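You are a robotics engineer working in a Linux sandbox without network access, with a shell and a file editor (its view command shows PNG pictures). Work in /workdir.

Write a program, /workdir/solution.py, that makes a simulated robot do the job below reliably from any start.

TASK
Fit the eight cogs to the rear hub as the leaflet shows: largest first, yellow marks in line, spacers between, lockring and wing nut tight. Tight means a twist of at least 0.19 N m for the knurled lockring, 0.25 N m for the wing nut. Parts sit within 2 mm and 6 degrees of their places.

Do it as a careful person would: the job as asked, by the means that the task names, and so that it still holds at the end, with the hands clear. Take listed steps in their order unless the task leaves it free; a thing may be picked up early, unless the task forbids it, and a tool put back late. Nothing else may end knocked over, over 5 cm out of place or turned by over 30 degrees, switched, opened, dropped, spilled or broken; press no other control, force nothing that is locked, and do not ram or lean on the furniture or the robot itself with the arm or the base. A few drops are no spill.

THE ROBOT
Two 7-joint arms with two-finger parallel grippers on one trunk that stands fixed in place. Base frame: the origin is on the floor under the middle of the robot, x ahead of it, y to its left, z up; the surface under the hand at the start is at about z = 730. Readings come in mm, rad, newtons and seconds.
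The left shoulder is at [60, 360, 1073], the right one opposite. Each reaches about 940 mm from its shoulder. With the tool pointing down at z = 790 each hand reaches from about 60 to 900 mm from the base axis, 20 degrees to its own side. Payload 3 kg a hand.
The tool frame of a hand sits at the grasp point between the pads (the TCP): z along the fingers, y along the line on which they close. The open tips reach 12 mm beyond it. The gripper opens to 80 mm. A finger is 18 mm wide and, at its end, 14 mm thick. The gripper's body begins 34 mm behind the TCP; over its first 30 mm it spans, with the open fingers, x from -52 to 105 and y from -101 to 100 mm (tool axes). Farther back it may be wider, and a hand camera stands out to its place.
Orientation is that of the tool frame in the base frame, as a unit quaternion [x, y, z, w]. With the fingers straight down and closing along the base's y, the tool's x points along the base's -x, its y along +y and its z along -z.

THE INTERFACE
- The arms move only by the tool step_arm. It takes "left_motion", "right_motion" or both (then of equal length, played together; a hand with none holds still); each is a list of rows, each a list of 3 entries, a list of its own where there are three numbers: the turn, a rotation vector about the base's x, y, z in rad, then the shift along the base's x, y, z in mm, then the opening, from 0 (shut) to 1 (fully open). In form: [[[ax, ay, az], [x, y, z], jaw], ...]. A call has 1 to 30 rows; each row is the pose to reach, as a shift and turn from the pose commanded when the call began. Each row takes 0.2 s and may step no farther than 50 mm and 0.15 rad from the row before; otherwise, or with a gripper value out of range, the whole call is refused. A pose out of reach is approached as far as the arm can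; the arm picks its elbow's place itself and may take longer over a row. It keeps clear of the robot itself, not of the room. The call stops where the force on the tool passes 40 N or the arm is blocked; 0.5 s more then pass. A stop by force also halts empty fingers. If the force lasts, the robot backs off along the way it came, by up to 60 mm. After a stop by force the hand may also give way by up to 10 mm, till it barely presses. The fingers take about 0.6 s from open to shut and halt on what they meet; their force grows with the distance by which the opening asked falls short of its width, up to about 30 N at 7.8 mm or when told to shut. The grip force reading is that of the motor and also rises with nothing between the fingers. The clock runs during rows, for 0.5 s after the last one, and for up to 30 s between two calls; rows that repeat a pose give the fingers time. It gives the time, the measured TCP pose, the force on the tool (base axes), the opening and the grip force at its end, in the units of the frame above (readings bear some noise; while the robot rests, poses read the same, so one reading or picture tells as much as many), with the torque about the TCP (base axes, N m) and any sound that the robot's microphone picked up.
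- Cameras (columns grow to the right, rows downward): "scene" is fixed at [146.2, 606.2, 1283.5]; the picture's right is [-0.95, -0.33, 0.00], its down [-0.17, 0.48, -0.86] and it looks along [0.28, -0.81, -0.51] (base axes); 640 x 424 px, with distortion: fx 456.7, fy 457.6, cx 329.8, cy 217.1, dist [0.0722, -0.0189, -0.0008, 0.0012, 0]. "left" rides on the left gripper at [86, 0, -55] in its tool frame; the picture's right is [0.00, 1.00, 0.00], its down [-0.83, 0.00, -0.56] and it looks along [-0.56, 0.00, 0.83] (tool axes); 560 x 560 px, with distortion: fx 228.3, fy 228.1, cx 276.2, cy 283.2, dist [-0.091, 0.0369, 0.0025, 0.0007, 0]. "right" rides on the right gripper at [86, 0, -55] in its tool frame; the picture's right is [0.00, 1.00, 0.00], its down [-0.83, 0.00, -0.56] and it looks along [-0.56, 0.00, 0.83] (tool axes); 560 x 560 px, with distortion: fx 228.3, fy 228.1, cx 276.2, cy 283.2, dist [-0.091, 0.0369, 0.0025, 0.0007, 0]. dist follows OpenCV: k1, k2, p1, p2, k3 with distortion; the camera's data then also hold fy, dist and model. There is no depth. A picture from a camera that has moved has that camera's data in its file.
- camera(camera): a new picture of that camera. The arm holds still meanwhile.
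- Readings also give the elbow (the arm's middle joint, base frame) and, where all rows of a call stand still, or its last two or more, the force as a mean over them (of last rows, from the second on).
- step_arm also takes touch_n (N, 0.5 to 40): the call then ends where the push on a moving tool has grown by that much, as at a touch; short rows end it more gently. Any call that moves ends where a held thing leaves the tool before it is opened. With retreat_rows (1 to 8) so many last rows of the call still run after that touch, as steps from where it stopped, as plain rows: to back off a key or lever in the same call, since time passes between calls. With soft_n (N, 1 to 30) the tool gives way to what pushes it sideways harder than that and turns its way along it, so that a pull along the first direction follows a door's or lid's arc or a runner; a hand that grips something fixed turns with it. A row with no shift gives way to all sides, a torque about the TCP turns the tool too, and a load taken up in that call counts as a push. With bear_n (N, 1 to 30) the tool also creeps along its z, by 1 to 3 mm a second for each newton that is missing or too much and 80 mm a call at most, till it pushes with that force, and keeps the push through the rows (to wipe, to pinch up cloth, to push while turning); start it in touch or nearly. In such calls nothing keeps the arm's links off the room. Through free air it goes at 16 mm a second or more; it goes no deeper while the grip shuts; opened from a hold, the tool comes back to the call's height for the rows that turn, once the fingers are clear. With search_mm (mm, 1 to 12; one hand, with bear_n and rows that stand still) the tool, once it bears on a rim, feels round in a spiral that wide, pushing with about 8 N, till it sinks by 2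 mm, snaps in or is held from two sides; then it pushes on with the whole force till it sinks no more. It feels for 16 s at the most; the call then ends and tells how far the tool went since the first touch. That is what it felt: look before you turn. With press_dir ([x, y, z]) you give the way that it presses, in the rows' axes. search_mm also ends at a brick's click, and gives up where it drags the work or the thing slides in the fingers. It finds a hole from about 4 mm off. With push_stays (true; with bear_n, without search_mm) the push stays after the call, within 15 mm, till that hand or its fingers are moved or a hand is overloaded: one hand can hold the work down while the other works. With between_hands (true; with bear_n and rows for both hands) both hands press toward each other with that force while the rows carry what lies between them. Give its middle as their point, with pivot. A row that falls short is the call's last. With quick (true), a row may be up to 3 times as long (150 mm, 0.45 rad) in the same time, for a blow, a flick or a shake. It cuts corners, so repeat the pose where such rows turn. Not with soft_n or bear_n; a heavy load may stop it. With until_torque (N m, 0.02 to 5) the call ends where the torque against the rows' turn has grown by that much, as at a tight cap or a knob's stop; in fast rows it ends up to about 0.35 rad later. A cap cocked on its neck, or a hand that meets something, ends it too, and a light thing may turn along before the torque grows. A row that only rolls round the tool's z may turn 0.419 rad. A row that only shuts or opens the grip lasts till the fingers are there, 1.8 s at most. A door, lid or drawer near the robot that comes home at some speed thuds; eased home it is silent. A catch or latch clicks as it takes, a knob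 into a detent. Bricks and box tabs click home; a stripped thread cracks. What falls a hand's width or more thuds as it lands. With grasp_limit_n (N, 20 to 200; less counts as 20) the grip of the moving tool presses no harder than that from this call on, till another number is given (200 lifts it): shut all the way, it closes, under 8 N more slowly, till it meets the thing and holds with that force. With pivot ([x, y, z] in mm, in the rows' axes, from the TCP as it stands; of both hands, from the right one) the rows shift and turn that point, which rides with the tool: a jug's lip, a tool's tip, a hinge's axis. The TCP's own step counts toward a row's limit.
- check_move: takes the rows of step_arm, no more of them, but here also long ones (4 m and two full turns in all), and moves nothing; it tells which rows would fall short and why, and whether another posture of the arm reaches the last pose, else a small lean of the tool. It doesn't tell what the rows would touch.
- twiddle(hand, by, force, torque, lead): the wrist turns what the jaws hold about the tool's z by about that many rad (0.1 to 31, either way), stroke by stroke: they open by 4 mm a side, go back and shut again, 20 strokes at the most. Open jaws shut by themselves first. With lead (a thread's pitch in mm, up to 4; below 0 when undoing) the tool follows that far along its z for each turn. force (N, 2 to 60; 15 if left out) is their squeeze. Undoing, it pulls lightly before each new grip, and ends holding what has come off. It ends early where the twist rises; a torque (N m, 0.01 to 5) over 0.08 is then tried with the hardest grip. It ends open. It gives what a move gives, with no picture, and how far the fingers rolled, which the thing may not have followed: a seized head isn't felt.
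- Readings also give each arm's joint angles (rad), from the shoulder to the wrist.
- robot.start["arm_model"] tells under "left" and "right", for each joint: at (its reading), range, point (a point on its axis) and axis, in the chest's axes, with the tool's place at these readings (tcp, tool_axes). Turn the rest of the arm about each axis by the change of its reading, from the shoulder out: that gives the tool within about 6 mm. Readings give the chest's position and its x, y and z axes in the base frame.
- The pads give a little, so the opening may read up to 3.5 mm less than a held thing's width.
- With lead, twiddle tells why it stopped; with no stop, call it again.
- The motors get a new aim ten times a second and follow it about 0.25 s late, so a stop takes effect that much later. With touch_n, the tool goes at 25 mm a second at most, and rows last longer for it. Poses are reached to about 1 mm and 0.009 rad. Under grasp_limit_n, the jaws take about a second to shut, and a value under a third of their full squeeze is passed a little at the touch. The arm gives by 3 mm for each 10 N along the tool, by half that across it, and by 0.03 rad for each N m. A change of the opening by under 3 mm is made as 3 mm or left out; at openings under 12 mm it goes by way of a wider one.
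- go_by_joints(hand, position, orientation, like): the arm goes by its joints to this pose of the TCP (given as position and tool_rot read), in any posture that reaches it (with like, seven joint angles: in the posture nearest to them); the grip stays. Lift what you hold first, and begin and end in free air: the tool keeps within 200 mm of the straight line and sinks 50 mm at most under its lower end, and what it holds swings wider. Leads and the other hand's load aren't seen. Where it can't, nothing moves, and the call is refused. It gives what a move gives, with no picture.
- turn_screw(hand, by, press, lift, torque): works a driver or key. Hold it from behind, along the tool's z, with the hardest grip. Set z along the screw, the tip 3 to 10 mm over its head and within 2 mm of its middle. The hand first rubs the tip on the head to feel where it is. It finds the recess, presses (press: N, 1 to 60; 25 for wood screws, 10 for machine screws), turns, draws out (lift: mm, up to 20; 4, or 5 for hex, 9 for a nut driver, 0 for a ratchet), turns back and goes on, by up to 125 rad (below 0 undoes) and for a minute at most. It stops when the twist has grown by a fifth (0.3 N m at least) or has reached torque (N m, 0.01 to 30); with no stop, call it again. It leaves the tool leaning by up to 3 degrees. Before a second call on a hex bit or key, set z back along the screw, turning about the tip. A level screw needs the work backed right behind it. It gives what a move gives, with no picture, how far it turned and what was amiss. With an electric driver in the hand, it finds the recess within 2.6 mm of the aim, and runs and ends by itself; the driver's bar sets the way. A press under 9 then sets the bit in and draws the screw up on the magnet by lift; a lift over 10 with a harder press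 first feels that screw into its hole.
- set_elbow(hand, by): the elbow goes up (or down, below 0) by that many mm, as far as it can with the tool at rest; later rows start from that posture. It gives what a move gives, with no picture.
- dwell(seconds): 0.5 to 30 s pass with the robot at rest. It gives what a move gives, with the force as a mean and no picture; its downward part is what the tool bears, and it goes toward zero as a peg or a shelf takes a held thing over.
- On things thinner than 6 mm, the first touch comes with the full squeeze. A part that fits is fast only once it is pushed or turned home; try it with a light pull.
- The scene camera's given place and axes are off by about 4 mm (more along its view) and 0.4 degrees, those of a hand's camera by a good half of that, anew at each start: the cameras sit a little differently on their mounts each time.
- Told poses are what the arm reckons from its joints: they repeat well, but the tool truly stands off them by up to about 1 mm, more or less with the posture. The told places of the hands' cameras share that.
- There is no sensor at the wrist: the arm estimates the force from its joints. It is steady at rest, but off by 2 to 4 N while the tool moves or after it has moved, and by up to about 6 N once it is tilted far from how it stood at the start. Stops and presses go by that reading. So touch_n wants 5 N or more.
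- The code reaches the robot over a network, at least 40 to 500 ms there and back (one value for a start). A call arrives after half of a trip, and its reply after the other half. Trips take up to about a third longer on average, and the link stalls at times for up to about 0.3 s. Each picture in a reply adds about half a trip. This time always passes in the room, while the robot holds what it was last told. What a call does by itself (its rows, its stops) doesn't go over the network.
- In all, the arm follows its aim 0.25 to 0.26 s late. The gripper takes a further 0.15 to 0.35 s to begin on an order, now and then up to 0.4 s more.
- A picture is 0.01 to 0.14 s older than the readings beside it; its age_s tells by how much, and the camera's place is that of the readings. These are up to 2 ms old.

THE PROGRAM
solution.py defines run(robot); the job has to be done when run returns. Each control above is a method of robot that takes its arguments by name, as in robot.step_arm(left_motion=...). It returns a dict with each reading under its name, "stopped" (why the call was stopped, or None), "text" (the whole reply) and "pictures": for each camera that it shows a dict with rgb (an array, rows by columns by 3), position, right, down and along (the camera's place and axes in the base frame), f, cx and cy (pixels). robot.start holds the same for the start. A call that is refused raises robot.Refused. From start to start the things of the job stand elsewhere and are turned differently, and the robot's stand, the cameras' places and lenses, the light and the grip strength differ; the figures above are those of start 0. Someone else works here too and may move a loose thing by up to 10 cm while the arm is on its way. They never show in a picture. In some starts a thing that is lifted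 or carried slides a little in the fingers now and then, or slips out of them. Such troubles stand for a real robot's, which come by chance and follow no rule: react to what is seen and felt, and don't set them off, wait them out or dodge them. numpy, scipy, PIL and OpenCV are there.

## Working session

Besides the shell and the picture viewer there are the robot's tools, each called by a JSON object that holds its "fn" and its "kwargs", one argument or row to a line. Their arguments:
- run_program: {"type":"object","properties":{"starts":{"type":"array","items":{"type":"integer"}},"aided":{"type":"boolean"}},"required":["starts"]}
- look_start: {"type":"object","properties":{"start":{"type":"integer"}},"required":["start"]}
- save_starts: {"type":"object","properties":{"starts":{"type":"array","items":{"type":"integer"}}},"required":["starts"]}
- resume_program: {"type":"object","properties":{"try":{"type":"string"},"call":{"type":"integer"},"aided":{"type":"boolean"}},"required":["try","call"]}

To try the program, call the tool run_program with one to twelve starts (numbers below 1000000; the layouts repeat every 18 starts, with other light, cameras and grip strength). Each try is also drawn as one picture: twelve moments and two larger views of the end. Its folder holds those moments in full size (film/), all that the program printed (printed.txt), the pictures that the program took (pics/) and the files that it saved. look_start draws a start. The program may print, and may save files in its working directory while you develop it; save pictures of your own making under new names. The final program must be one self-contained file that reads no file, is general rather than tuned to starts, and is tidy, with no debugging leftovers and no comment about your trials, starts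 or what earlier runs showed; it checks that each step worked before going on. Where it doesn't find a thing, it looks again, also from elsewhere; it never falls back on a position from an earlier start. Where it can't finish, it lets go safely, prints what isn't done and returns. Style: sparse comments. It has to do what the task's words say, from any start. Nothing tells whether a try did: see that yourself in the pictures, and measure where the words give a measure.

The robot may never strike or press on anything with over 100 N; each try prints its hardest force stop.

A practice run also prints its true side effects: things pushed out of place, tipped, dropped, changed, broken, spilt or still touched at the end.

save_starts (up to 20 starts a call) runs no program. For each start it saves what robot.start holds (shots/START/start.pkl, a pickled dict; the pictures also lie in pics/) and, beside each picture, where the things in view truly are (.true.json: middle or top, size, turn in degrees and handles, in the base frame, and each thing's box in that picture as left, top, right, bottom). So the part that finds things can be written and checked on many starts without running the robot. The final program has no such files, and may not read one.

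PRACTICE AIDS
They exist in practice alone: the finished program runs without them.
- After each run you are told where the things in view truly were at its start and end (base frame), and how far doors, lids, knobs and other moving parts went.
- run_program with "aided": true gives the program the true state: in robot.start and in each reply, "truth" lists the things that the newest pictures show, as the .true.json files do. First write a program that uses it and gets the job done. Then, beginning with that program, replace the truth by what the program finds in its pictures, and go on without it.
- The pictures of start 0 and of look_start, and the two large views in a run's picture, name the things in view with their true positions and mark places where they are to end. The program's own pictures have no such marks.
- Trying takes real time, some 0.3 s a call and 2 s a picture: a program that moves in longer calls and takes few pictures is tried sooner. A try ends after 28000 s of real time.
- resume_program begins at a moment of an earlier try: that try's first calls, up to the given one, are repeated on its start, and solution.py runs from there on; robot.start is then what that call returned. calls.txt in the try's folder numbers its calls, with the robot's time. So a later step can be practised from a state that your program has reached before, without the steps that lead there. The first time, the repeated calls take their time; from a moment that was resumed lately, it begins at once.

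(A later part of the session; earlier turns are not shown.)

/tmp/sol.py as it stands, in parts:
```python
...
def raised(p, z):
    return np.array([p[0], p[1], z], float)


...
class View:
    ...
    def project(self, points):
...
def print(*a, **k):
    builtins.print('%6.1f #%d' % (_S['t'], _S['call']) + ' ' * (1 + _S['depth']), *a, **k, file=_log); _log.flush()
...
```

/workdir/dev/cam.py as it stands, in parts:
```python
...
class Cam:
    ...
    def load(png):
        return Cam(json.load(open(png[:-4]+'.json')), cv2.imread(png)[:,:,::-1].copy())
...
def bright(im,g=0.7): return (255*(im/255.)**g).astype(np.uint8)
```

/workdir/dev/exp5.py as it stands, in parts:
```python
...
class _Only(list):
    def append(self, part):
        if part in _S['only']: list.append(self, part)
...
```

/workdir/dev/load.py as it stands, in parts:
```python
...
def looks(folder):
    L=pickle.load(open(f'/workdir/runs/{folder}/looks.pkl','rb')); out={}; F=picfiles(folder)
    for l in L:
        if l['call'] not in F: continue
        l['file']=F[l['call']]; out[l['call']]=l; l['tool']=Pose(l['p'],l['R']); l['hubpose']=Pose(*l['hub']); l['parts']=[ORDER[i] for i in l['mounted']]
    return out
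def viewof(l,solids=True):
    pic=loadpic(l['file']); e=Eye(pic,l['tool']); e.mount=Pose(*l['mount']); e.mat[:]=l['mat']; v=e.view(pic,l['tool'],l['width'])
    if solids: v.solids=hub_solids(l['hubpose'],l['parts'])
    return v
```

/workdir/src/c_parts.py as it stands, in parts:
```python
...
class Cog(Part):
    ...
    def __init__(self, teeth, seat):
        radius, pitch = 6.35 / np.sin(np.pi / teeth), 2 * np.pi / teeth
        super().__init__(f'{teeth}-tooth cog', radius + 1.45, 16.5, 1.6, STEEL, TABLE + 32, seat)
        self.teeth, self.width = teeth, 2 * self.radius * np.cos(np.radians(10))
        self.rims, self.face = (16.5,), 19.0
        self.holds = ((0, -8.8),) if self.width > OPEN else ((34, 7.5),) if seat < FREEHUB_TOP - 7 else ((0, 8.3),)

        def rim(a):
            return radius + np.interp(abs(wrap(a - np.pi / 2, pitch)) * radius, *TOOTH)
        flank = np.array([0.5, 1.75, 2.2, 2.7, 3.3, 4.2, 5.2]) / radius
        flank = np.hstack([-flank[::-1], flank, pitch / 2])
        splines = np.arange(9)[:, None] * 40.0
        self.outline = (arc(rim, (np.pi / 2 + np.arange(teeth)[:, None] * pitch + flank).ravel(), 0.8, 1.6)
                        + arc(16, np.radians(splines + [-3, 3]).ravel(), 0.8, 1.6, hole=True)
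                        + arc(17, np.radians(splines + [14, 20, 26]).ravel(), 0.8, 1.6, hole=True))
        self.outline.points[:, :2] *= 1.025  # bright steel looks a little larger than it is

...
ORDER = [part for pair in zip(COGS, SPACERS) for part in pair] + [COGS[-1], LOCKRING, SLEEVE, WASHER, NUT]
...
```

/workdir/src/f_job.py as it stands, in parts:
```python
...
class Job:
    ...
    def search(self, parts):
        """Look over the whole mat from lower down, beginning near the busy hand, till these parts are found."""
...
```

{"fn": "run_program", "kwargs": {
  "starts": [0,1,2,3,4,5,6,7,8,9,10,11],
  "aided": true
}}

```text
start 0: the program ran to its end; ended at 178 s after 104 calls; force stops 1, the hardest at 40 N; side effects: none; picture: runs/031_start0/film.png
truly, at the start (base frame, mm): twenty-one tooth cog middle [445.0, 50.0, 762.0], turned -80.0 degrees; cog spacer middle [550.0, -290.0, 756.0], turned -90.0 degrees; nineteen tooth cog middle [340.0, 145.0, 762.0], turned -115.0 degrees; cog spacer middle [550.0, -370.0, 756.0], turned -90.0 degrees; seventeen tooth cog middle [560.0, 50.0, 762.0], turned -60.0 degrees; cog spacer middle [550.0, -450.0, 756.0], turned -90.0 degrees; sixteen tooth cog middle [560.0, 155.0, 762.0], turned -105.0 degrees; cog spacer middle [475.0, -330.0, 756.0], turned -90.0 degrees; fifteen tooth cog middle [332.0, 35.0, 762.0], turned -90.0 degrees; cog spacer middle [475.0, -410.0, 756.0], turned -90.0 degrees; fourteen tooth cog middle [445.0, 160.0, 762.0], turned -70.0 degrees; cog spacer middle [475.0, -490.0, 756.0], turned -90.0 degrees; thirteen tooth cog middle [560.0, -45.0, 762.0], turned -125.0 degrees; cog spacer middle [400.0, -290.0, 756.0], turned -90.0 degrees; twelve tooth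 cog middle [445.0, -53.0, 762.0], turned -75.0 degrees; axle sleeve middle [309.0, -126.0, 748.0], turned 16.0 degrees
truly, at the end (base frame, mm): twenty-one tooth cog middle [445.0, 50.0, 762.0], turned -80.0 degrees; cog spacer middle [498.0, -247.0, 740.0], turned 57.0 degrees; nineteen tooth cog middle [340.0, 145.0, 762.0], turned -115.0 degrees; cog spacer middle [550.0, -370.0, 756.0], turned -90.0 degrees; seventeen tooth cog middle [551.0, 52.0, 761.0], turned -84.0 degrees; cog spacer middle [550.0, -450.0, 756.0], turned -90.0 degrees; sixteen tooth cog middle [538.0, 79.0, 756.0], turned -94.0 degrees; cog spacer middle [475.0, -330.0, 756.0], turned -90.0 degrees; fifteen tooth cog middle [332.0, 35.0, 762.0], turned -90.0 degrees; cog spacer middle [475.0, -410.0, 756.0], turned -90.0 degrees; fourteen tooth cog middle [445.0, 160.0, 762.0], turned -70.0 degrees; cog spacer middle [475.0, -490.0, 756.0], turned -90.0 degrees; thirteen tooth cog middle [529.0, -1.0, 740.0], turned -164.0 degrees; cog spacer middle [400.0, -290.0, 756.0], turned -90.0 degrees; twelve tooth cog middle [445.0, -53.0, 762.0], turned -75.0 degrees; axle sleeve middle [309.0, -126.0, 748.0], turned 16.0 degrees

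start 1: the program ran to its end; ended at 216 s after 121 calls; force stops 0; side effects: none; picture: runs/031_start1/film.png
truly, at the start (base frame, mm): twenty-one tooth cog middle [445.0, 150.0, 762.0], turned -80.0 degrees; cog spacer middle [550.0, -190.0, 756.0], turned -90.0 degrees; nineteen tooth cog middle [340.0, 245.0, 762.0], turned -115.0 degrees; cog spacer middle [550.0, -270.0, 756.0], turned -90.0 degrees; seventeen tooth cog middle [560.0, 150.0, 762.0], turned -60.0 degrees; cog spacer middle [550.0, -350.0, 756.0], turned -90.0 degrees; sixteen tooth cog middle [560.0, 255.0, 762.0], turned -105.0 degrees; cog spacer middle [475.0, -230.0, 756.0], turned -90.0 degrees; fifteen tooth cog middle [332.0, 135.0, 762.0], turned -90.0 degrees; cog spacer middle [475.0, -310.0, 756.0], turned -90.0 degrees; fourteen tooth cog middle [445.0, 260.0, 762.0], turned -70.0 degrees; cog spacer middle [475.0, -390.0, 756.0], turned -90.0 degrees; thirteen tooth cog middle [560.0, 55.0, 762.0], turned -125.0 degrees; cog spacer middle [400.0, -190.0, 756.0], turned -90.0 degrees; twelve tooth cog middle [445.0, 47.0, 762.0], turned -75.0 degrees; axle sleeve middle [371.0, 99.0, 748.0], turned 41.0 degrees
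truly, at the end (base frame, mm): twenty-one tooth cog middle [445.0, 150.0, 762.0], turned -80.0 degrees; cog spacer middle [550.0, -190.0, 756.0], turned -90.0 degrees; nineteen tooth cog middle [415.0, -7.0, 753.0], turned -29.0 degrees; cog spacer middle [550.0, -270.0, 756.0], turned -90.0 degrees; seventeen tooth cog middle [490.0, -28.0, 788.0], turned -47.0 degrees; cog spacer middle [550.0, -350.0, 756.0], turned -90.0 degrees; sixteen tooth cog middle [560.0, 255.0, 762.0], turned -105.0 degrees; cog spacer middle [478.0, -71.0, 865.0], turned -78.0 degrees; fifteen tooth cog middle [332.0, 135.0, 762.0], turned -90.0 degrees; cog spacer middle [475.0, -310.0, 756.0], turned -90.0 degrees; fourteen tooth cog middle [445.0, 260.0, 762.0], turned -70.0 degrees; cog spacer middle [475.0, -390.0, 756.0], turned -90.0 degrees; thirteen tooth cog middle [532.0, 39.0, 754.0], turned -87.0 degrees; cog spacer middle [400.0, -190.0, 756.0], turned -90.0 degrees; twelve tooth cog middle [445.0, 47.0, 762.0], turned -75.0 degrees; axle sleeve middle [464.0, 15.0, 748.0], turned 56.0 degrees

start 2: the program ran to its end; ended at 215 s after 123 calls; force stops 0; side effects: none; picture: runs/031_start2/film.png
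truly, at the start (base frame, mm): twenty-one tooth cog middle [445.0, 150.0, 762.0], turned -80.0 degrees; cog spacer middle [550.0, -190.0, 756.0], turned -90.0 degrees; nineteen tooth cog middle [340.0, 245.0, 762.0], turned -115.0 degrees; cog spacer middle [550.0, -270.0, 756.0], turned -90.0 degrees; seventeen tooth cog middle [560.0, 150.0, 762.0], turned -60.0 degrees; cog spacer middle [550.0, -350.0, 756.0], turned -90.0 degrees; sixteen tooth cog middle [560.0, 255.0, 762.0], turned -105.0 degrees; cog spacer middle [475.0, -230.0, 756.0], turned -90.0 degrees; fifteen tooth cog middle [332.0, 135.0, 762.0], turned -90.0 degrees; cog spacer middle [475.0, -310.0, 756.0], turned -90.0 degrees; fourteen tooth cog middle [445.0, 260.0, 762.0], turned -70.0 degrees; cog spacer middle [475.0, -390.0, 756.0], turned -90.0 degrees; thirteen tooth cog middle [560.0, 55.0, 762.0], turned -125.0 degrees; cog spacer middle [400.0, -190.0, 756.0], turned -90.0 degrees; twelve tooth cog middle [445.0, 47.0, 762.0], turned -75.0 degrees; axle sleeve middle [420.0, 200.0, 748.0], turned -85.0 degrees
truly, at the end (base frame, mm): twenty-one tooth cog middle [445.0, 150.0, 762.0], turned -80.0 degrees; cog spacer middle [498.0, -148.0, 740.0], turned -90.0 degrees; nineteen tooth cog middle [340.0, 245.0, 762.0], turned -115.0 degrees; cog spacer middle [550.0, -270.0, 756.0], turned -90.0 degrees; seventeen tooth cog middle [560.0, 150.0, 762.0], turned -60.0 degrees; cog spacer middle [550.0, -350.0, 756.0], turned -90.0 degrees; sixteen tooth cog middle [485.0, 27.0, 755.0], turned 57.0 degrees; cog spacer middle [475.0, -230.0, 756.0], turned -90.0 degrees; fifteen tooth cog middle [332.0, 135.0, 762.0], turned -90.0 degrees; cog spacer middle [475.0, -310.0, 756.0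], turned -90.0 degrees; fourteen tooth cog middle [445.0, 260.0, 762.0], turned -70.0 degrees; cog spacer middle [475.0, -390.0, 756.0], turned -90.0 degrees; thirteen tooth cog middle [526.0, 36.0, 753.0], turned -86.0 degrees; cog spacer middle [400.0, -190.0, 756.0], turned -90.0 degrees; twelve tooth cog middle [483.0, -59.0, 866.0], turned -80.0 degrees; axle sleeve middle [420.0, 200.0, 748.0], turned -85.0 degrees

start 3: the program ran to its end; ended at 242 s after 123 calls; force stops 0; side effects: none; picture: runs/031_start3/film.png
truly, at the start (base frame, mm): twenty-one tooth cog middle [495.0, 200.0, 762.0], turned -80.0 degrees; cog spacer middle [600.0, -140.0, 756.0], turned -90.0 degrees; nineteen tooth cog middle [390.0, 295.0, 762.0], turned -115.0 degrees; cog spacer middle [600.0, -220.0, 756.0], turned -90.0 degrees; seventeen tooth cog middle [610.0, 200.0, 762.0], turned -60.0 degrees; cog spacer middle [600.0, -300.0, 756.0], turned -90.0 degrees; sixteen tooth cog middle [610.0, 305.0, 762.0], turned -105.0 degrees; cog spacer middle [525.0, -180.0, 756.0], turned -90.0 degrees; fifteen tooth cog middle [382.0, 185.0, 762.0], turned -90.0 degrees; cog spacer middle [525.0, -260.0, 756.0], turned -90.0 degrees; fourteen tooth cog middle [495.0, 310.0, 762.0], turned -70.0 degrees; cog spacer middle [525.0, -340.0, 756.0], turned -90.0 degrees; thirteen tooth cog middle [610.0, 105.0, 762.0], turned -125.0 degrees; cog spacer middle [450.0, -140.0, 756.0], turned -90.0 degrees; twelve tooth cog middle [495.0, 97.0, 762.0], turned -75.0 degrees; axle sleeve middle [653.0, -27.0, 748.0], turned 110.0 degrees
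truly, at the end (base frame, mm): twenty-one tooth cog middle [495.0, 200.0, 762.0], turned -80.0 degrees; cog spacer middle [600.0, -140.0, 756.0], turned -90.0 degrees; nineteen tooth cog middle [523.0, -15.0, 866.0], turned -86.0 degrees; cog spacer middle [600.0, -220.0, 756.0], turned -90.0 degrees; seventeen tooth cog middle [610.0, 200.0, 762.0], turned -60.0 degrees; cog spacer middle [600.0, -300.0, 756.0], turned -90.0 degrees; cog spacer middle [525.0, -180.0, 756.0], turned -90.0 degrees; fifteen tooth cog middle [382.0, 185.0, 762.0], turned -90.0 degrees; cog spacer middle [525.0, -260.0, 756.0], turned -90.0 degrees; fourteen tooth cog middle [645.0, -10.0, 752.0], turned -11.0 degrees; cog spacer middle [593.0, -45.0, 748.0], turned -32.0 degrees; thirteen tooth cog middle [610.0, 105.0, 762.0], turned -125.0 degrees; cog spacer middle [450.0, -140.0, 756.0], turned -90.0 degrees; twelve tooth cog middle [621.0, 53.0, 740.0], turned -72.0 degrees; axle sleeve middle [654.0, -28.0, 748.0], turned 109.0 degrees; axle washer middle [390.0, -75.0, 752.0], turned -90.0 degrees

start 4: the program ran to its end; ended at 240 s after 157 calls; force stops 0; side effects: none; picture: runs/031_start4/film.png
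truly, at the start (base frame, mm): twenty-one tooth cog middle [445.0, 150.0, 762.0], turned -80.0 degrees; cog spacer middle [550.0, -190.0, 756.0], turned -90.0 degrees; nineteen tooth cog middle [340.0, 245.0, 762.0], turned -115.0 degrees; cog spacer middle [550.0, -270.0, 756.0], turned -90.0 degrees; seventeen tooth cog middle [560.0, 150.0, 762.0], turned -60.0 degrees; cog spacer middle [550.0, -350.0, 756.0], turned -90.0 degrees; sixteen tooth cog middle [560.0, 255.0, 762.0], turned -105.0 degrees; cog spacer middle [475.0, -230.0, 756.0], turned -90.0 degrees; fifteen tooth cog middle [332.0, 135.0, 762.0], turned -90.0 degrees; cog spacer middle [475.0, -310.0, 756.0], turned -90.0 degrees; fourteen tooth cog middle [445.0, 260.0, 762.0], turned -70.0 degrees; cog spacer middle [475.0, -390.0, 756.0], turned -90.0 degrees; thirteen tooth cog middle [560.0, 55.0, 762.0], turned -125.0 degrees; cog spacer middle [400.0, -190.0, 756.0], turned -90.0 degrees; twelve tooth cog middle [445.0, 47.0, 762.0], turned -75.0 degrees; axle sleeve middle [265.0, -247.0, 739.0], turned 88.0 degrees
truly, at the end (base frame, mm): twenty-one tooth cog middle [445.0, 150.0, 762.0], turned -80.0 degrees; cog spacer middle [509.0, -161.0, 740.0], turned -87.0 degrees; nineteen tooth cog middle [446.0, 43.0, 764.0], turned -87.0 degrees; cog spacer middle [550.0, -270.0, 756.0], turned -90.0 degrees; seventeen tooth cog middle [560.0, 150.0, 762.0], turned -60.0 degrees; cog spacer middle [550.0, -350.0, 756.0], turned -90.0 degrees; sixteen tooth cog middle [560.0, 255.0, 762.0], turned -105.0 degrees; cog spacer middle [475.0, -230.0, 756.0], turned -90.0 degrees; fifteen tooth cog middle [491.0, 37.0, 759.0], turned 113.0 degrees; cog spacer middle [475.0, -310.0, 756.0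], turned -90.0 degrees; fourteen tooth cog middle [445.0, 260.0, 762.0], turned -70.0 degrees; cog spacer middle [475.0, -390.0, 756.0], turned -90.0 degrees; thirteen tooth cog middle [560.0, 55.0, 762.0], turned -125.0 degrees; cog spacer middle [400.0, -190.0, 756.0], turned -90.0 degrees; twelve tooth cog middle [445.0, 47.0, 762.0], turned -75.0 degrees; axle sleeve middle [265.0, -247.0, 739.0], turned 88.0 degrees

start 5: the program ran to its end; ended at 184 s after 117 calls; force stops 0; side effects: none; picture: runs/031_start5/film.png
truly, at the start (base frame, mm): twenty-one tooth cog middle [445.0, 50.0, 762.0], turned -80.0 degrees; cog spacer middle [550.0, -290.0, 756.0], turned -90.0 degrees; nineteen tooth cog middle [340.0, 145.0, 762.0], turned -115.0 degrees; cog spacer middle [550.0, -370.0, 756.0], turned -90.0 degrees; seventeen tooth cog middle [560.0, 50.0, 762.0], turned -60.0 degrees; cog spacer middle [550.0, -450.0, 756.0], turned -90.0 degrees; sixteen tooth cog middle [560.0, 155.0, 762.0], turned -105.0 degrees; cog spacer middle [475.0, -330.0, 756.0], turned -90.0 degrees; fifteen tooth cog middle [332.0, 35.0, 762.0], turned -90.0 degrees; cog spacer middle [475.0, -410.0, 756.0], turned -90.0 degrees; fourteen tooth cog middle [445.0, 160.0, 762.0], turned -70.0 degrees; cog spacer middle [475.0, -490.0, 756.0], turned -90.0 degrees; thirteen tooth cog middle [560.0, -45.0, 762.0], turned -125.0 degrees; cog spacer middle [400.0, -290.0, 756.0], turned -90.0 degrees; twelve tooth cog middle [445.0, -53.0, 762.0], turned -75.0 degrees; axle sleeve middle [578.0, -242.0, 748.0], turned 41.0 degrees
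truly, at the end (base frame, mm): twenty-one tooth cog middle [445.0, 50.0, 762.0], turned -80.0 degrees; cog spacer middle [550.0, -290.0, 756.0], turned -90.0 degrees; nineteen tooth cog middle [476.0, -44.0, 758.0], turned -90.0 degrees; cog spacer middle [550.0, -370.0, 756.0], turned -90.0 degrees; seventeen tooth cog middle [532.0, -4.0, 754.0], turned -78.0 degrees; cog spacer middle [550.0, -450.0, 756.0], turned -90.0 degrees; sixteen tooth cog middle [560.0, 155.0, 762.0], turned -105.0 degrees; cog spacer middle [480.0, -171.0, 865.0], turned -102.0 degrees; fifteen tooth cog middle [332.0, 35.0, 762.0], turned -90.0 degrees; cog spacer middle [475.0, -410.0, 756.0], turned -90.0 degrees; fourteen tooth cog middle [471.0, 0.0, 754.0], turned -105.0 degrees; cog spacer middle [475.0, -490.0, 756.0], turned -90.0 degrees; thirteen tooth cog middle [560.0, -46.0, 762.0], turned -127.0 degrees; cog spacer middle [400.0, -290.0, 756.0], turned -90.0 degrees; twelve tooth cog middle [445.0, -51.0, 765.0], turned -78.0 degrees; axle sleeve middle [508.0, -237.0, 748.0], turned 40.0 degrees

start 6: the program ran to its end; ended at 181 s after 118 calls; force stops 0; side effects: none; picture: runs/031_start6/film.png
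truly, at the start (base frame, mm): twenty-one tooth cog middle [545.0, 100.0, 762.0], turned -80.0 degrees; cog spacer middle [650.0, -240.0, 756.0], turned -90.0 degrees; nineteen tooth cog middle [440.0, 195.0, 762.0], turned -115.0 degrees; cog spacer middle [650.0, -320.0, 756.0], turned -90.0 degrees; seventeen tooth cog middle [660.0, 100.0, 762.0], turned -60.0 degrees; cog spacer middle [650.0, -400.0, 756.0], turned -90.0 degrees; sixteen tooth cog middle [660.0, 205.0, 762.0], turned -105.0 degrees; cog spacer middle [575.0, -280.0, 756.0], turned -90.0 degrees; fifteen tooth cog middle [432.0, 85.0, 762.0], turned -90.0 degrees; cog spacer middle [575.0, -360.0, 756.0], turned -90.0 degrees; fourteen tooth cog middle [545.0, 210.0, 762.0], turned -70.0 degrees; cog spacer middle [575.0, -440.0, 756.0], turned -90.0 degrees; thirteen tooth cog middle [660.0, 5.0, 762.0], turned -125.0 degrees; cog spacer middle [500.0, -240.0, 756.0], turned -90.0 degrees; twelve tooth cog middle [545.0, -3.0, 762.0], turned -75.0 degrees; axle sleeve middle [695.0, -82.0, 748.0], turned -22.0 degrees
truly, at the end (base frame, mm): twenty-one tooth cog middle [545.0, 100.0, 762.0], turned -80.0 degrees; cog spacer middle [650.0, -240.0, 756.0], turned -90.0 degrees; nineteen tooth cog middle [440.0, 195.0, 762.0], turned -115.0 degrees; cog spacer middle [650.0, -320.0, 756.0], turned -90.0 degrees; seventeen tooth cog middle [660.0, 100.0, 762.0], turned -60.0 degrees; cog spacer middle [650.0, -400.0, 756.0], turned -90.0 degrees; sixteen tooth cog middle [660.0, 205.0, 762.0], turned -105.0 degrees; cog spacer middle [575.0, -280.0, 756.0], turned -90.0 degrees; fifteen tooth cog middle [460.0, 61.0, 754.0], turned -93.0 degrees; cog spacer middle [575.0, -360.0, 756.0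], turned -90.0 degrees; fourteen tooth cog middle [545.0, 210.0, 762.0], turned -70.0 degrees; cog spacer middle [586.0, -113.0, 865.0], turned -52.0 degrees; thirteen tooth cog middle [617.0, -20.0, 740.0], turned -89.0 degrees; cog spacer middle [500.0, -240.0, 756.0], turned -90.0 degrees; twelve tooth cog middle [683.0, -153.0, 740.0], turned -134.0 degrees; axle sleeve middle [695.0, -82.0, 748.0], turned -22.0 degrees

start 7: the program ran to its end; ended at 191 s after 121 calls; force stops 0; side effects: none; picture: runs/031_start7/film.png
truly, at the start (base frame, mm): twenty-one tooth cog middle [545.0, 200.0, 762.0], turned -80.0 degrees; cog spacer middle [650.0, -140.0, 756.0], turned -90.0 degrees; nineteen tooth cog middle [440.0, 295.0, 762.0], turned -115.0 degrees; cog spacer middle [650.0, -220.0, 756.0], turned -90.0 degrees; seventeen tooth cog middle [660.0, 200.0, 762.0], turned -60.0 degrees; cog spacer middle [650.0, -300.0, 756.0], turned -90.0 degrees; sixteen tooth cog middle [660.0, 305.0, 762.0], turned -105.0 degrees; cog spacer middle [575.0, -180.0, 756.0], turned -90.0 degrees; fifteen tooth cog middle [432.0, 185.0, 762.0], turned -90.0 degrees; cog spacer middle [575.0, -260.0, 756.0], turned -90.0 degrees; fourteen tooth cog middle [545.0, 310.0, 762.0], turned -70.0 degrees; cog spacer middle [575.0, -340.0, 756.0], turned -90.0 degrees; thirteen tooth cog middle [660.0, 105.0, 762.0], turned -125.0 degrees; cog spacer middle [500.0, -140.0, 756.0], turned -90.0 degrees; twelve tooth cog middle [545.0, 97.0, 762.0], turned -75.0 degrees; axle sleeve middle [658.0, -40.0, 748.0], turned -79.0 degrees
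truly, at the end (base frame, mm): twenty-one tooth cog middle [545.0, 200.0, 762.0], turned -80.0 degrees; cog spacer middle [650.0, -140.0, 756.0], turned -90.0 degrees; nineteen tooth cog middle [440.0, 295.0, 762.0], turned -115.0 degrees; cog spacer middle [650.0, -220.0, 756.0], turned -90.0 degrees; seventeen tooth cog middle [660.0, 200.0, 762.0], turned -60.0 degrees; cog spacer middle [650.0, -300.0, 756.0], turned -90.0 degrees; sixteen tooth cog middle [621.0, 218.0, 758.0], turned -95.0 degrees; cog spacer middle [580.0, -78.0, 753.0], turned -83.0 degrees; fifteen tooth cog middle [579.0, -8.0, 866.0], turned -96.0 degrees; cog spacer middle [575.0, -260.0, 756.0], turned -90.0 degrees; fourteen tooth cog middle [545.0, 310.0, 762.0], turned -70.0 degrees; cog spacer middle [575.0, -340.0, 756.0], turned -90.0 degrees; thirteen tooth cog middle [660.0, 105.0, 762.0], turned -125.0 degrees; cog spacer middle [500.0, -140.0, 756.0], turned -90.0 degrees; twelve tooth cog middle [571.0, 52.0, 751.0], turned -91.0 degrees; axle sleeve middle [658.0, -40.0, 748.0], turned -79.0 degrees

start 8: the program ran to its end; ended at 192 s after 123 calls; force stops 0; side effects: none; picture: runs/031_start8/film.png
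truly, at the start (base frame, mm): twenty-one tooth cog middle [445.0, 150.0, 762.0], turned -80.0 degrees; cog spacer middle [550.0, -190.0, 756.0], turned -90.0 degrees; nineteen tooth cog middle [340.0, 245.0, 762.0], turned -115.0 degrees; cog spacer middle [550.0, -270.0, 756.0], turned -90.0 degrees; seventeen tooth cog middle [560.0, 150.0, 762.0], turned -60.0 degrees; cog spacer middle [550.0, -350.0, 756.0], turned -90.0 degrees; sixteen tooth cog middle [560.0, 255.0, 762.0], turned -105.0 degrees; cog spacer middle [475.0, -230.0, 756.0], turned -90.0 degrees; fifteen tooth cog middle [332.0, 135.0, 762.0], turned -90.0 degrees; cog spacer middle [475.0, -310.0, 756.0], turned -90.0 degrees; fourteen tooth cog middle [445.0, 260.0, 762.0], turned -70.0 degrees; cog spacer middle [475.0, -390.0, 756.0], turned -90.0 degrees; thirteen tooth cog middle [560.0, 55.0, 762.0], turned -125.0 degrees; cog spacer middle [400.0, -190.0, 756.0], turned -90.0 degrees; twelve tooth cog middle [445.0, 47.0, 762.0], turned -75.0 degrees; axle sleeve middle [491.0, 113.0, 748.0], turned -179.0 degrees
truly, at the end (base frame, mm): twenty-one tooth cog middle [445.0, 150.0, 762.0], turned -80.0 degrees; cog spacer middle [550.0, -190.0, 756.0], turned -90.0 degrees; nineteen tooth cog middle [443.0, 50.0, 764.0], turned -89.0 degrees; cog spacer middle [550.0, -270.0, 756.0], turned -90.0 degrees; seventeen tooth cog middle [560.0, 150.0, 762.0], turned -60.0 degrees; cog spacer middle [550.0, -350.0, 756.0], turned -90.0 degrees; sixteen tooth cog middle [473.0, -65.0, 866.0], turned -92.0 degrees; cog spacer middle [475.0, -230.0, 756.0], turned -90.0 degrees; fifteen tooth cog middle [332.0, 135.0, 762.0], turned -90.0 degrees; cog spacer middle [475.0, -310.0, 756.0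], turned -90.0 degrees; fourteen tooth cog middle [474.0, 97.0, 756.0], turned -97.0 degrees; cog spacer middle [475.0, -390.0, 756.0], turned -90.0 degrees; thirteen tooth cog middle [560.0, 55.0, 762.0], turned -125.0 degrees; cog spacer middle [457.0, -151.0, 740.0], turned -90.0 degrees; twelve tooth cog middle [445.0, 47.0, 762.0], turned -75.0 degrees; axle sleeve middle [491.0, 113.0, 748.0], turned -179.0 degrees

start 9: the program ran to its end; ended at 220 s after 122 calls; force stops 0; side effects: none; picture: runs/031_start9/film.png
truly, at the start (base frame, mm): twenty-one tooth cog middle [445.0, 150.0, 762.0], turned -80.0 degrees; cog spacer middle [550.0, -190.0, 756.0], turned -90.0 degrees; nineteen tooth cog middle [340.0, 245.0, 762.0], turned -115.0 degrees; cog spacer middle [550.0, -270.0, 756.0], turned -90.0 degrees; seventeen tooth cog middle [560.0, 150.0, 762.0], turned -60.0 degrees; cog spacer middle [550.0, -350.0, 756.0], turned -90.0 degrees; sixteen tooth cog middle [560.0, 255.0, 762.0], turned -105.0 degrees; cog spacer middle [475.0, -230.0, 756.0], turned -90.0 degrees; fifteen tooth cog middle [332.0, 135.0, 762.0], turned -90.0 degrees; cog spacer middle [475.0, -310.0, 756.0], turned -90.0 degrees; fourteen tooth cog middle [445.0, 260.0, 762.0], turned -70.0 degrees; cog spacer middle [475.0, -390.0, 756.0], turned -90.0 degrees; thirteen tooth cog middle [560.0, 55.0, 762.0], turned -125.0 degrees; cog spacer middle [400.0, -190.0, 756.0], turned -90.0 degrees; twelve tooth cog middle [445.0, 47.0, 762.0], turned -75.0 degrees; axle sleeve middle [318.0, -201.0, 748.0], turned 1.0 degrees
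truly, at the end (base frame, mm): twenty-one tooth cog middle [445.0, 150.0, 762.0], turned -80.0 degrees; cog spacer middle [550.0, -190.0, 756.0], turned -90.0 degrees; nineteen tooth cog middle [340.0, 245.0, 762.0], turned -115.0 degrees; cog spacer middle [478.0, -71.0, 864.0], turned -108.0 degrees; seventeen tooth cog middle [520.0, 15.0, 759.0], turned -89.0 degrees; cog spacer middle [550.0, -350.0, 756.0], turned -90.0 degrees; sixteen tooth cog middle [560.0, 255.0, 762.0], turned -105.0 degrees; cog spacer middle [442.0, -231.0, 740.0], turned -84.0 degrees; fifteen tooth cog middle [332.0, 135.0, 762.0], turned -90.0 degrees; cog spacer middle [475.0, -310.0, 756.0], turned -90.0 degrees; fourteen tooth cog middle [461.0, 175.0, 764.0], turned -90.0 degrees; cog spacer middle [475.0, -390.0, 756.0], turned -90.0 degrees; thirteen tooth cog middle [560.0, 56.0, 762.0], turned -125.0 degrees; cog spacer middle [400.0, -190.0, 756.0], turned -90.0 degrees; twelve tooth cog middle [591.0, -51.0, 740.0], turned -89.0 degrees; axle sleeve middle [357.0, -248.0, 748.0], turned -168.0 degrees

start 10: the program ran to its end; ended at 257 s after 129 calls; force stops 0; side effects: none; picture: runs/031_start10/film.png
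truly, at the start (base frame, mm): twenty-one tooth cog middle [445.0, 150.0, 762.0], turned -80.0 degrees; cog spacer middle [550.0, -190.0, 756.0], turned -90.0 degrees; nineteen tooth cog middle [340.0, 245.0, 762.0], turned -115.0 degrees; cog spacer middle [550.0, -270.0, 756.0], turned -90.0 degrees; seventeen tooth cog middle [560.0, 150.0, 762.0], turned -60.0 degrees; cog spacer middle [550.0, -350.0, 756.0], turned -90.0 degrees; sixteen tooth cog middle [560.0, 255.0, 762.0], turned -105.0 degrees; cog spacer middle [475.0, -230.0, 756.0], turned -90.0 degrees; fifteen tooth cog middle [332.0, 135.0, 762.0], turned -90.0 degrees; cog spacer middle [475.0, -310.0, 756.0], turned -90.0 degrees; fourteen tooth cog middle [445.0, 260.0, 762.0], turned -70.0 degrees; cog spacer middle [475.0, -390.0, 756.0], turned -90.0 degrees; thirteen tooth cog middle [560.0, 55.0, 762.0], turned -125.0 degrees; cog spacer middle [400.0, -190.0, 756.0], turned -90.0 degrees; twelve tooth cog middle [445.0, 47.0, 762.0], turned -75.0 degrees; axle sleeve middle [559.0, -31.0, 748.0], turned 22.0 degrees
truly, at the end (base frame, mm): twenty-one tooth cog middle [444.0, 151.0, 762.0], turned -81.0 degrees; cog spacer middle [550.0, -190.0, 756.0], turned -90.0 degrees; nineteen tooth cog middle [366.0, 191.0, 740.0], turned -93.0 degrees; cog spacer middle [550.0, -270.0, 756.0], turned -90.0 degrees; seventeen tooth cog middle [560.0, 150.0, 762.0], turned -60.0 degrees; cog spacer middle [550.0, -350.0, 756.0], turned -90.0 degrees; sixteen tooth cog middle [560.0, 255.0, 762.0], turned -105.0 degrees; cog spacer middle [475.0, -230.0, 756.0], turned -90.0 degrees; fifteen tooth cog middle [406.0, -8.0, 747.0], turned -161.0 degrees; cog spacer middle [475.0, -310.0, 756.0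], turned -90.0 degrees; fourteen tooth cog middle [445.0, 260.0, 762.0], turned -70.0 degrees; cog spacer middle [475.0, -390.0, 756.0], turned -90.0 degrees; thirteen tooth cog middle [560.0, 55.0, 762.0], turned -125.0 degrees; cog spacer middle [479.0, -59.0, 864.0], turned -101.0 degrees; twelve tooth cog middle [488.0, 83.0, 740.0], turned -108.0 degrees; axle sleeve middle [559.0, -31.0, 748.0], turned 22.0 degrees

start 11: the program ran to its end; ended at 202 s after 120 calls; force stops 0; side effects: none; picture: runs/031_start11/film.png
truly, at the start (base frame, mm): twenty-one tooth cog middle [445.0, 150.0, 762.0], turned -80.0 degrees; cog spacer middle [550.0, -190.0, 756.0], turned -90.0 degrees; nineteen tooth cog middle [340.0, 245.0, 762.0], turned -115.0 degrees; cog spacer middle [550.0, -270.0, 756.0], turned -90.0 degrees; seventeen tooth cog middle [560.0, 150.0, 762.0], turned -60.0 degrees; cog spacer middle [550.0, -350.0, 756.0], turned -90.0 degrees; sixteen tooth cog middle [560.0, 255.0, 762.0], turned -105.0 degrees; cog spacer middle [475.0, -230.0, 756.0], turned -90.0 degrees; fifteen tooth cog middle [332.0, 135.0, 762.0], turned -90.0 degrees; cog spacer middle [475.0, -310.0, 756.0], turned -90.0 degrees; fourteen tooth cog middle [445.0, 260.0, 762.0], turned -70.0 degrees; cog spacer middle [475.0, -390.0, 756.0], turned -90.0 degrees; thirteen tooth cog middle [560.0, 55.0, 762.0], turned -125.0 degrees; cog spacer middle [400.0, -190.0, 756.0], turned -90.0 degrees; twelve tooth cog middle [445.0, 47.0, 762.0], turned -75.0 degrees; axle sleeve middle [485.0, 240.0, 748.0], turned -100.0 degrees
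truly, at the end (base frame, mm): twenty-one tooth cog middle [445.0, 150.0, 762.0], turned -80.0 degrees; cog spacer middle [550.0, -190.0, 756.0], turned -90.0 degrees; nineteen tooth cog middle [390.0, 152.0, 764.0], turned -91.0 degrees; cog spacer middle [550.0, -270.0, 756.0], turned -90.0 degrees; seventeen tooth cog middle [560.0, 150.0, 762.0], turned -60.0 degrees; cog spacer middle [476.0, -70.0, 866.0], turned -77.0 degrees; sixteen tooth cog middle [560.0, 255.0, 762.0], turned -105.0 degrees; cog spacer middle [498.0, -247.0, 755.0], turned -107.0 degrees; fifteen tooth cog middle [332.0, 135.0, 762.0], turned -90.0 degrees; cog spacer middle [475.0, -310.0, 756.0], turned -90.0 degrees; fourteen tooth cog middle [445.0, 260.0, 762.0], turned -70.0 degrees; cog spacer middle [475.0, -390.0, 756.0], turned -90.0 degrees; thirteen tooth cog middle [532.0, 39.0, 754.0], turned -89.0 degrees; cog spacer middle [400.0, -190.0, 756.0], turned -90.0 degrees; twelve tooth cog middle [491.0, 14.0, 748.0], turned 81.0 degrees; axle sleeve middle [485.0, 240.0, 748.0], turned -100.0 degrees
```

```bash
cd /workdir; for n in 0 1 2 3 4 5 6 7 8 9 10 11; do grep -hE "DROPPED|SKIPPED|CRASH|Error" runs/031_start$n/log.txt | sed -E "s/^ *[0-9.]+ /$n /; s/ +/ /g; s/array//g; s/-tooth cog/T/; s/DROPPED //; s/\. /.0 /g" | cut -c1-130; done; grep -h "passed its" runs/031_start0/log.txt | cut -c1-300
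```

```text
0 #36 lockring from [ 68.2 -0.0 931.7] now []
0 #58 spacer 1 from [ 0.2 -40.3 926.3] now [(([ 17.8, -82.3, 740.0 ]), 57.0, 180)]
0 #66 SKIPPED 13T it slipped out of the fingers
0 #87 16T from [ 57.4 240.7 924.5] now [(([ 53.8, 244.7, 759.0 ]), -93.0, 34)]
0 #94 SKIPPED 17T the fingers did not close on it
1 #32 sleeve from [-15.1 78.5 933.7] now [(([-15.7, 79.1, 748.0 ]), 56.0, 0)]
1 #52 17T from [ 4.4 23.6 924.8] now [(([ 9.3, 33.1, 787.0 ]), -65.0, 68)]
1 #70 13T from [ 47.5 100.9 925.3] now [(([ 52.3, 104.1, 754.0 ]), -87.0, 30)]
1 #90 19T from [-10.2 63.5 925.2] now [(([-64.7, 58.1, 753.0 ]), -29.0, 20)]
1 #115 spacer 3 from [ -2.2 -6.3 925.7] now [(([ -1.3, -5.7, 865.0 ]), -78.0, 48)]
2 #34 washer from [ 44.3 -0.0 924.7] now []
2 #55 spacer 1 from [ 17.5 -84.3 926.0 ] now [(([ 17.6, -83.8, 740.0 ]), -90.0, 0)]
2 #77 16T from [ -3.5 18.3 925.4] now [(([-12.4, 78.2, 761.0 ]), 103.0, 169)]
2 #94 13T from [ 44.9 100.1 925.7] now [(([ 45.6, 100.2, 753.0 ]), -90.0, 27)]
2 #117 12T from [ 4.2 4.0 925.8] now [(([ 2.7, 5.8, 866.0 ]), -80.0, 49)]
3 #32 wing nut from [ -79.8 -184.2 929.9] now []
3 #52 14T from [ 5.9 104.3 925.1] now [(([ 1.2, 106.1, 756.0 ]), -92.0, 32)]
3 #73 spacer 7 from [ 63.0 -29.8 925.9] now [(([ 63.2, -29.9, 748.0 ]), -33.0, 21)]
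3 #93 12T from [ 19.1 16.8 925.7] now [(([ 91.2, 68.1, 740.0 ]), -72.0, 0)]
3 #117 19T from [ -9.8 1.9 925.2] now [(([ -7.0 , 0.5, 866.0 ]), -86.0, 47)]
4 #61 lockring from [ 59.2 5.3 931.2] now []
4 #82 spacer 1 from [ 30.1 -93.2 926.4] now [(([ 29.8, -96.0 , 740.0 ]), -87.0, 0)]
4 #103 19T from [-32.8 107.1 925.6] now [(([-32.2, 107.0 , 764.0 ]), -90.0, 1)]
4 #121 15T from [ 10.7 59.0 924.7] now [(([ 11.8, 102.0 , 759.0 ]), 113.0, 143)]
4 #147 SKIPPED 12T it was not found
5 #31 sleeve from [ 27.6 -72.1 933.9] now [(([ 28.4, -72.3, 748.0 ]), 40.0, 0)]
5 #53 19T from [-17.2 115.8 924.6] now [(([ -5.6, 118.7, 759.0 ]), -90.0, 29)]
5 #70 17T from [ 50.7 151.5 925.6] now [(([ 51.4, 151.7, 756.0 ]), -88.0, 26)]
5 #87 14T from [ -0.6 136.3 926.4] now [(([ -8.6, 164.7, 754.0 ]), -105.0, 29)]
5 #111 spacer 3 from [ -2.2 -4.4 925.8] now [(([ -0.6, -6.3, 865.0 ]), -102.0, 47)]
6 #33 washer from [-71.4 -41.2 925.6] now []
6 #50 13T from [ 37.6 95.3 925.6] now [(([ 37.6, 94.9, 740.0 ]), -89.0, 0)]
6 #67 15T from [-121.2 178.6 925.4] now [(([-119.4, 175.9, 754.0 ]), -93.0, 25)]
6 #88 12T from [ 39.6 -18.4 924.7] now [(([103.6, -38.1, 740.0 ]), -134.0, 180)]
6 #112 spacer 7 from [ 8.7 4.7 925.2] now [(([ 4.9, 2.4, 865.0 ]), -52.0, 47)]
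7 #34 wing nut from [ -0.3 -20.1 931.3] now []
7 #51 12T from [ -8.5 65.4 924.9] now [(([ -8.3, 66.5, 751.0 ]), -91.0, 26)]
7 #72 spacer 3 from [ 0.3 -61.4 926.6] now [(([ 0.7, -63.5, 753.0 ]), -84.0, 36)]
7 #92 16T from [ 47.4 228.5 925.4] now [(([ 41.7, 232.5, 758.0 ]), -95.0, 32)]
7 #115 15T from [ -0.8 3.7 925.7] now [(([ -1.2, 7.4, 866.0 ]), -96.0, 50)]
8 #37 lockring from [ 43.6 -0.6 930.9] now []
8 #54 14T from [ -6.5 168.5 925.4] now [(([ -5.7, 161.7, 756.0 ]), -97.0, 32)]
8 #73 19T from [-37.5 113.3 924.5] now [(([-36.7, 114.7, 764.0 ]), -89.0, 1)]
8 #93 spacer 2 from [-22.1 -84.9 925.1] now [(([-22.7, -86.3, 740.0 ]), -90.0, 0)]
8 #117 16T from [ -6.3 -2.3 925.2] now [(([ -7.3, -0.7, 866.0 ]), -92.0, 48)]
9 #38 sleeve from [ -0.6 -21.5 932.8] now [(([-123.0 , -182.7, 748.0 ]), -168.0, 90)]
9 #59 12T from [ 27.3 2.9 924.8] now [(([111.0 , 14.3, 740.0 ]), -89.0, 0)]
9 #77 17T from [ 40.6 80.9 925.4] now [(([ 40.0 , 81.3, 759.0 ]), -89.0, 9)]
9 #94 14T from [-19.5 239.8 925.0 ] now [(([-19.0 , 240.3, 764.0 ]), -90.0, 1)]
9 #116 spacer 4 from [ -0.5 -10.6 925.9] now [(([ -2.9, -6.4, 864.0 ]), -108.0, 47)]
10 #34 washer from [ 51.3 -5.7 925.3] now []
10 #53 19T from [-112.1 258.1 924.9] now [(([-113.4, 255.8, 740.0 ]), -93.0, 0)]
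10 #74 12T from [ 20.2 14.8 924.9] now [(([ 8.6, 147.8, 740.0 ]), -108.0, 0)]
10 #98 15T from [-76.0 55.1 925.5] now [(([-73.4, 56.8, 747.0 ]), -161.0, 167)]
10 #123 spacer 2 from [ -0.8 4.1 925.9] now [(([ -0.7, 6.0 , 864.0 ]), -101.0, 47)]
11 #34 wing nut from [ 0.1 -25.6 930.0 ] now []
11 #53 19T from [-90.1 216.3 925.0 ] now [(([-89.3, 216.7, 764.0 ]), -91.0, 0)]
11 #70 13T from [ 51.6 102.2 924.7] now [(([ 52.7, 103.7, 754.0 ]), -89.0, 30)]
11 #90 12T from [ 8.3 34.9 925.3] now [(([ 11.7, 78.7, 748.0 ]), 81.0, 162)]
11 #114 spacer 6 from [ -1.2 -3.9 925.1] now [(([ -3.7, -5.6, 866.0 ]), -77.0, 46)]
 160.5 #94   . l step 3 548.3 48.6 782.2 y90.1 t34.3 w 12.4 g 1.8 F [-0.2, 1.5, 4.1] Tz 0.11 q 0.3 0.6 0.2 2.1 1.1 0.5 1.0  ['stops so far: 1, the hardest at 40 N', 'stopped in row 1 (left hand): the force on the tool passed its limit at 40 N (the readings are from after the stop); the commanded pos
```

```bash
cd /workdir; cat > dev/drops.py <<'E'
exec(open('/workdir/dev/load.py').read())
import re,time
def cases(run='031'):
    out=[]
    for n in range(18):
        f=f'{run}_start{n}'
        if not os.path.exists(f'/workdir/runs/{f}'): continue
        L=looks(f)
        for l in open(f'/workdir/runs/{f}/log.txt'):
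            m=re.search(r'#(\d+) +DROPPED (.*) from (\[.*?\]) now (.*)',l)
            if not m: continue
            c=int(m[1]); ls=[L[k] for k in sorted(L) if k<=c][-2:]
            part=[p for p in ORDER if p.name==m[2]][0]; H=raised(ls[-1]['hubpose'].p,0)
            now=eval(m[4],{'array':np.array})
            out.append(dict(id=f'{n}:{c}',part=part,ls=ls,at=np.array(m[3][1:-1].split(),float)+H,true=(now[0][0]+H,*now[0][1:]) if now else None,hub='see_on_hub' in ls[0]['by']))
    return out
def crop(v,p,half=45,scale=2.4,g=0.6):
    u=np.clip(v.project(np.array(p,float)[None])[0].astype(int),half,560-half)
    return cv2.resize(bright(v.rgb[u[1]-half:u[1]+half,u[0]-half:u[0]+half],g),(200,200),interpolation=cv2.INTER_CUBIC)
E
cat > /tmp/d1.py <<'E'
exec(open('/workdir/dev/drops.py').read())
ims=[]
for c in cases():
    v=viewof(c['ls'][0]); p=c['true'][0] if c['true'] else raised(c['at'],745)
    im=crop(v,p,75 if c['hub'] else 45 if c['true'] else 110); cv2.putText(im,c['id']+' '+c['part'].name[:8]+(' %d'%c['true'][2] if c['true'] else ''),(2,12),0,0.42,(255,255,0)); ims.append(im)
while len(ims)%8: ims.append(ims[0]*0)
cv2.imwrite('/tmp/d1.png',np.vstack([np.hstack(ims[k:k+8]) for k in range(0,len(ims),8)])[:,:,::-1]); print(len(ims))
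E
python3 /tmp/d1.py
```

```text
64
```

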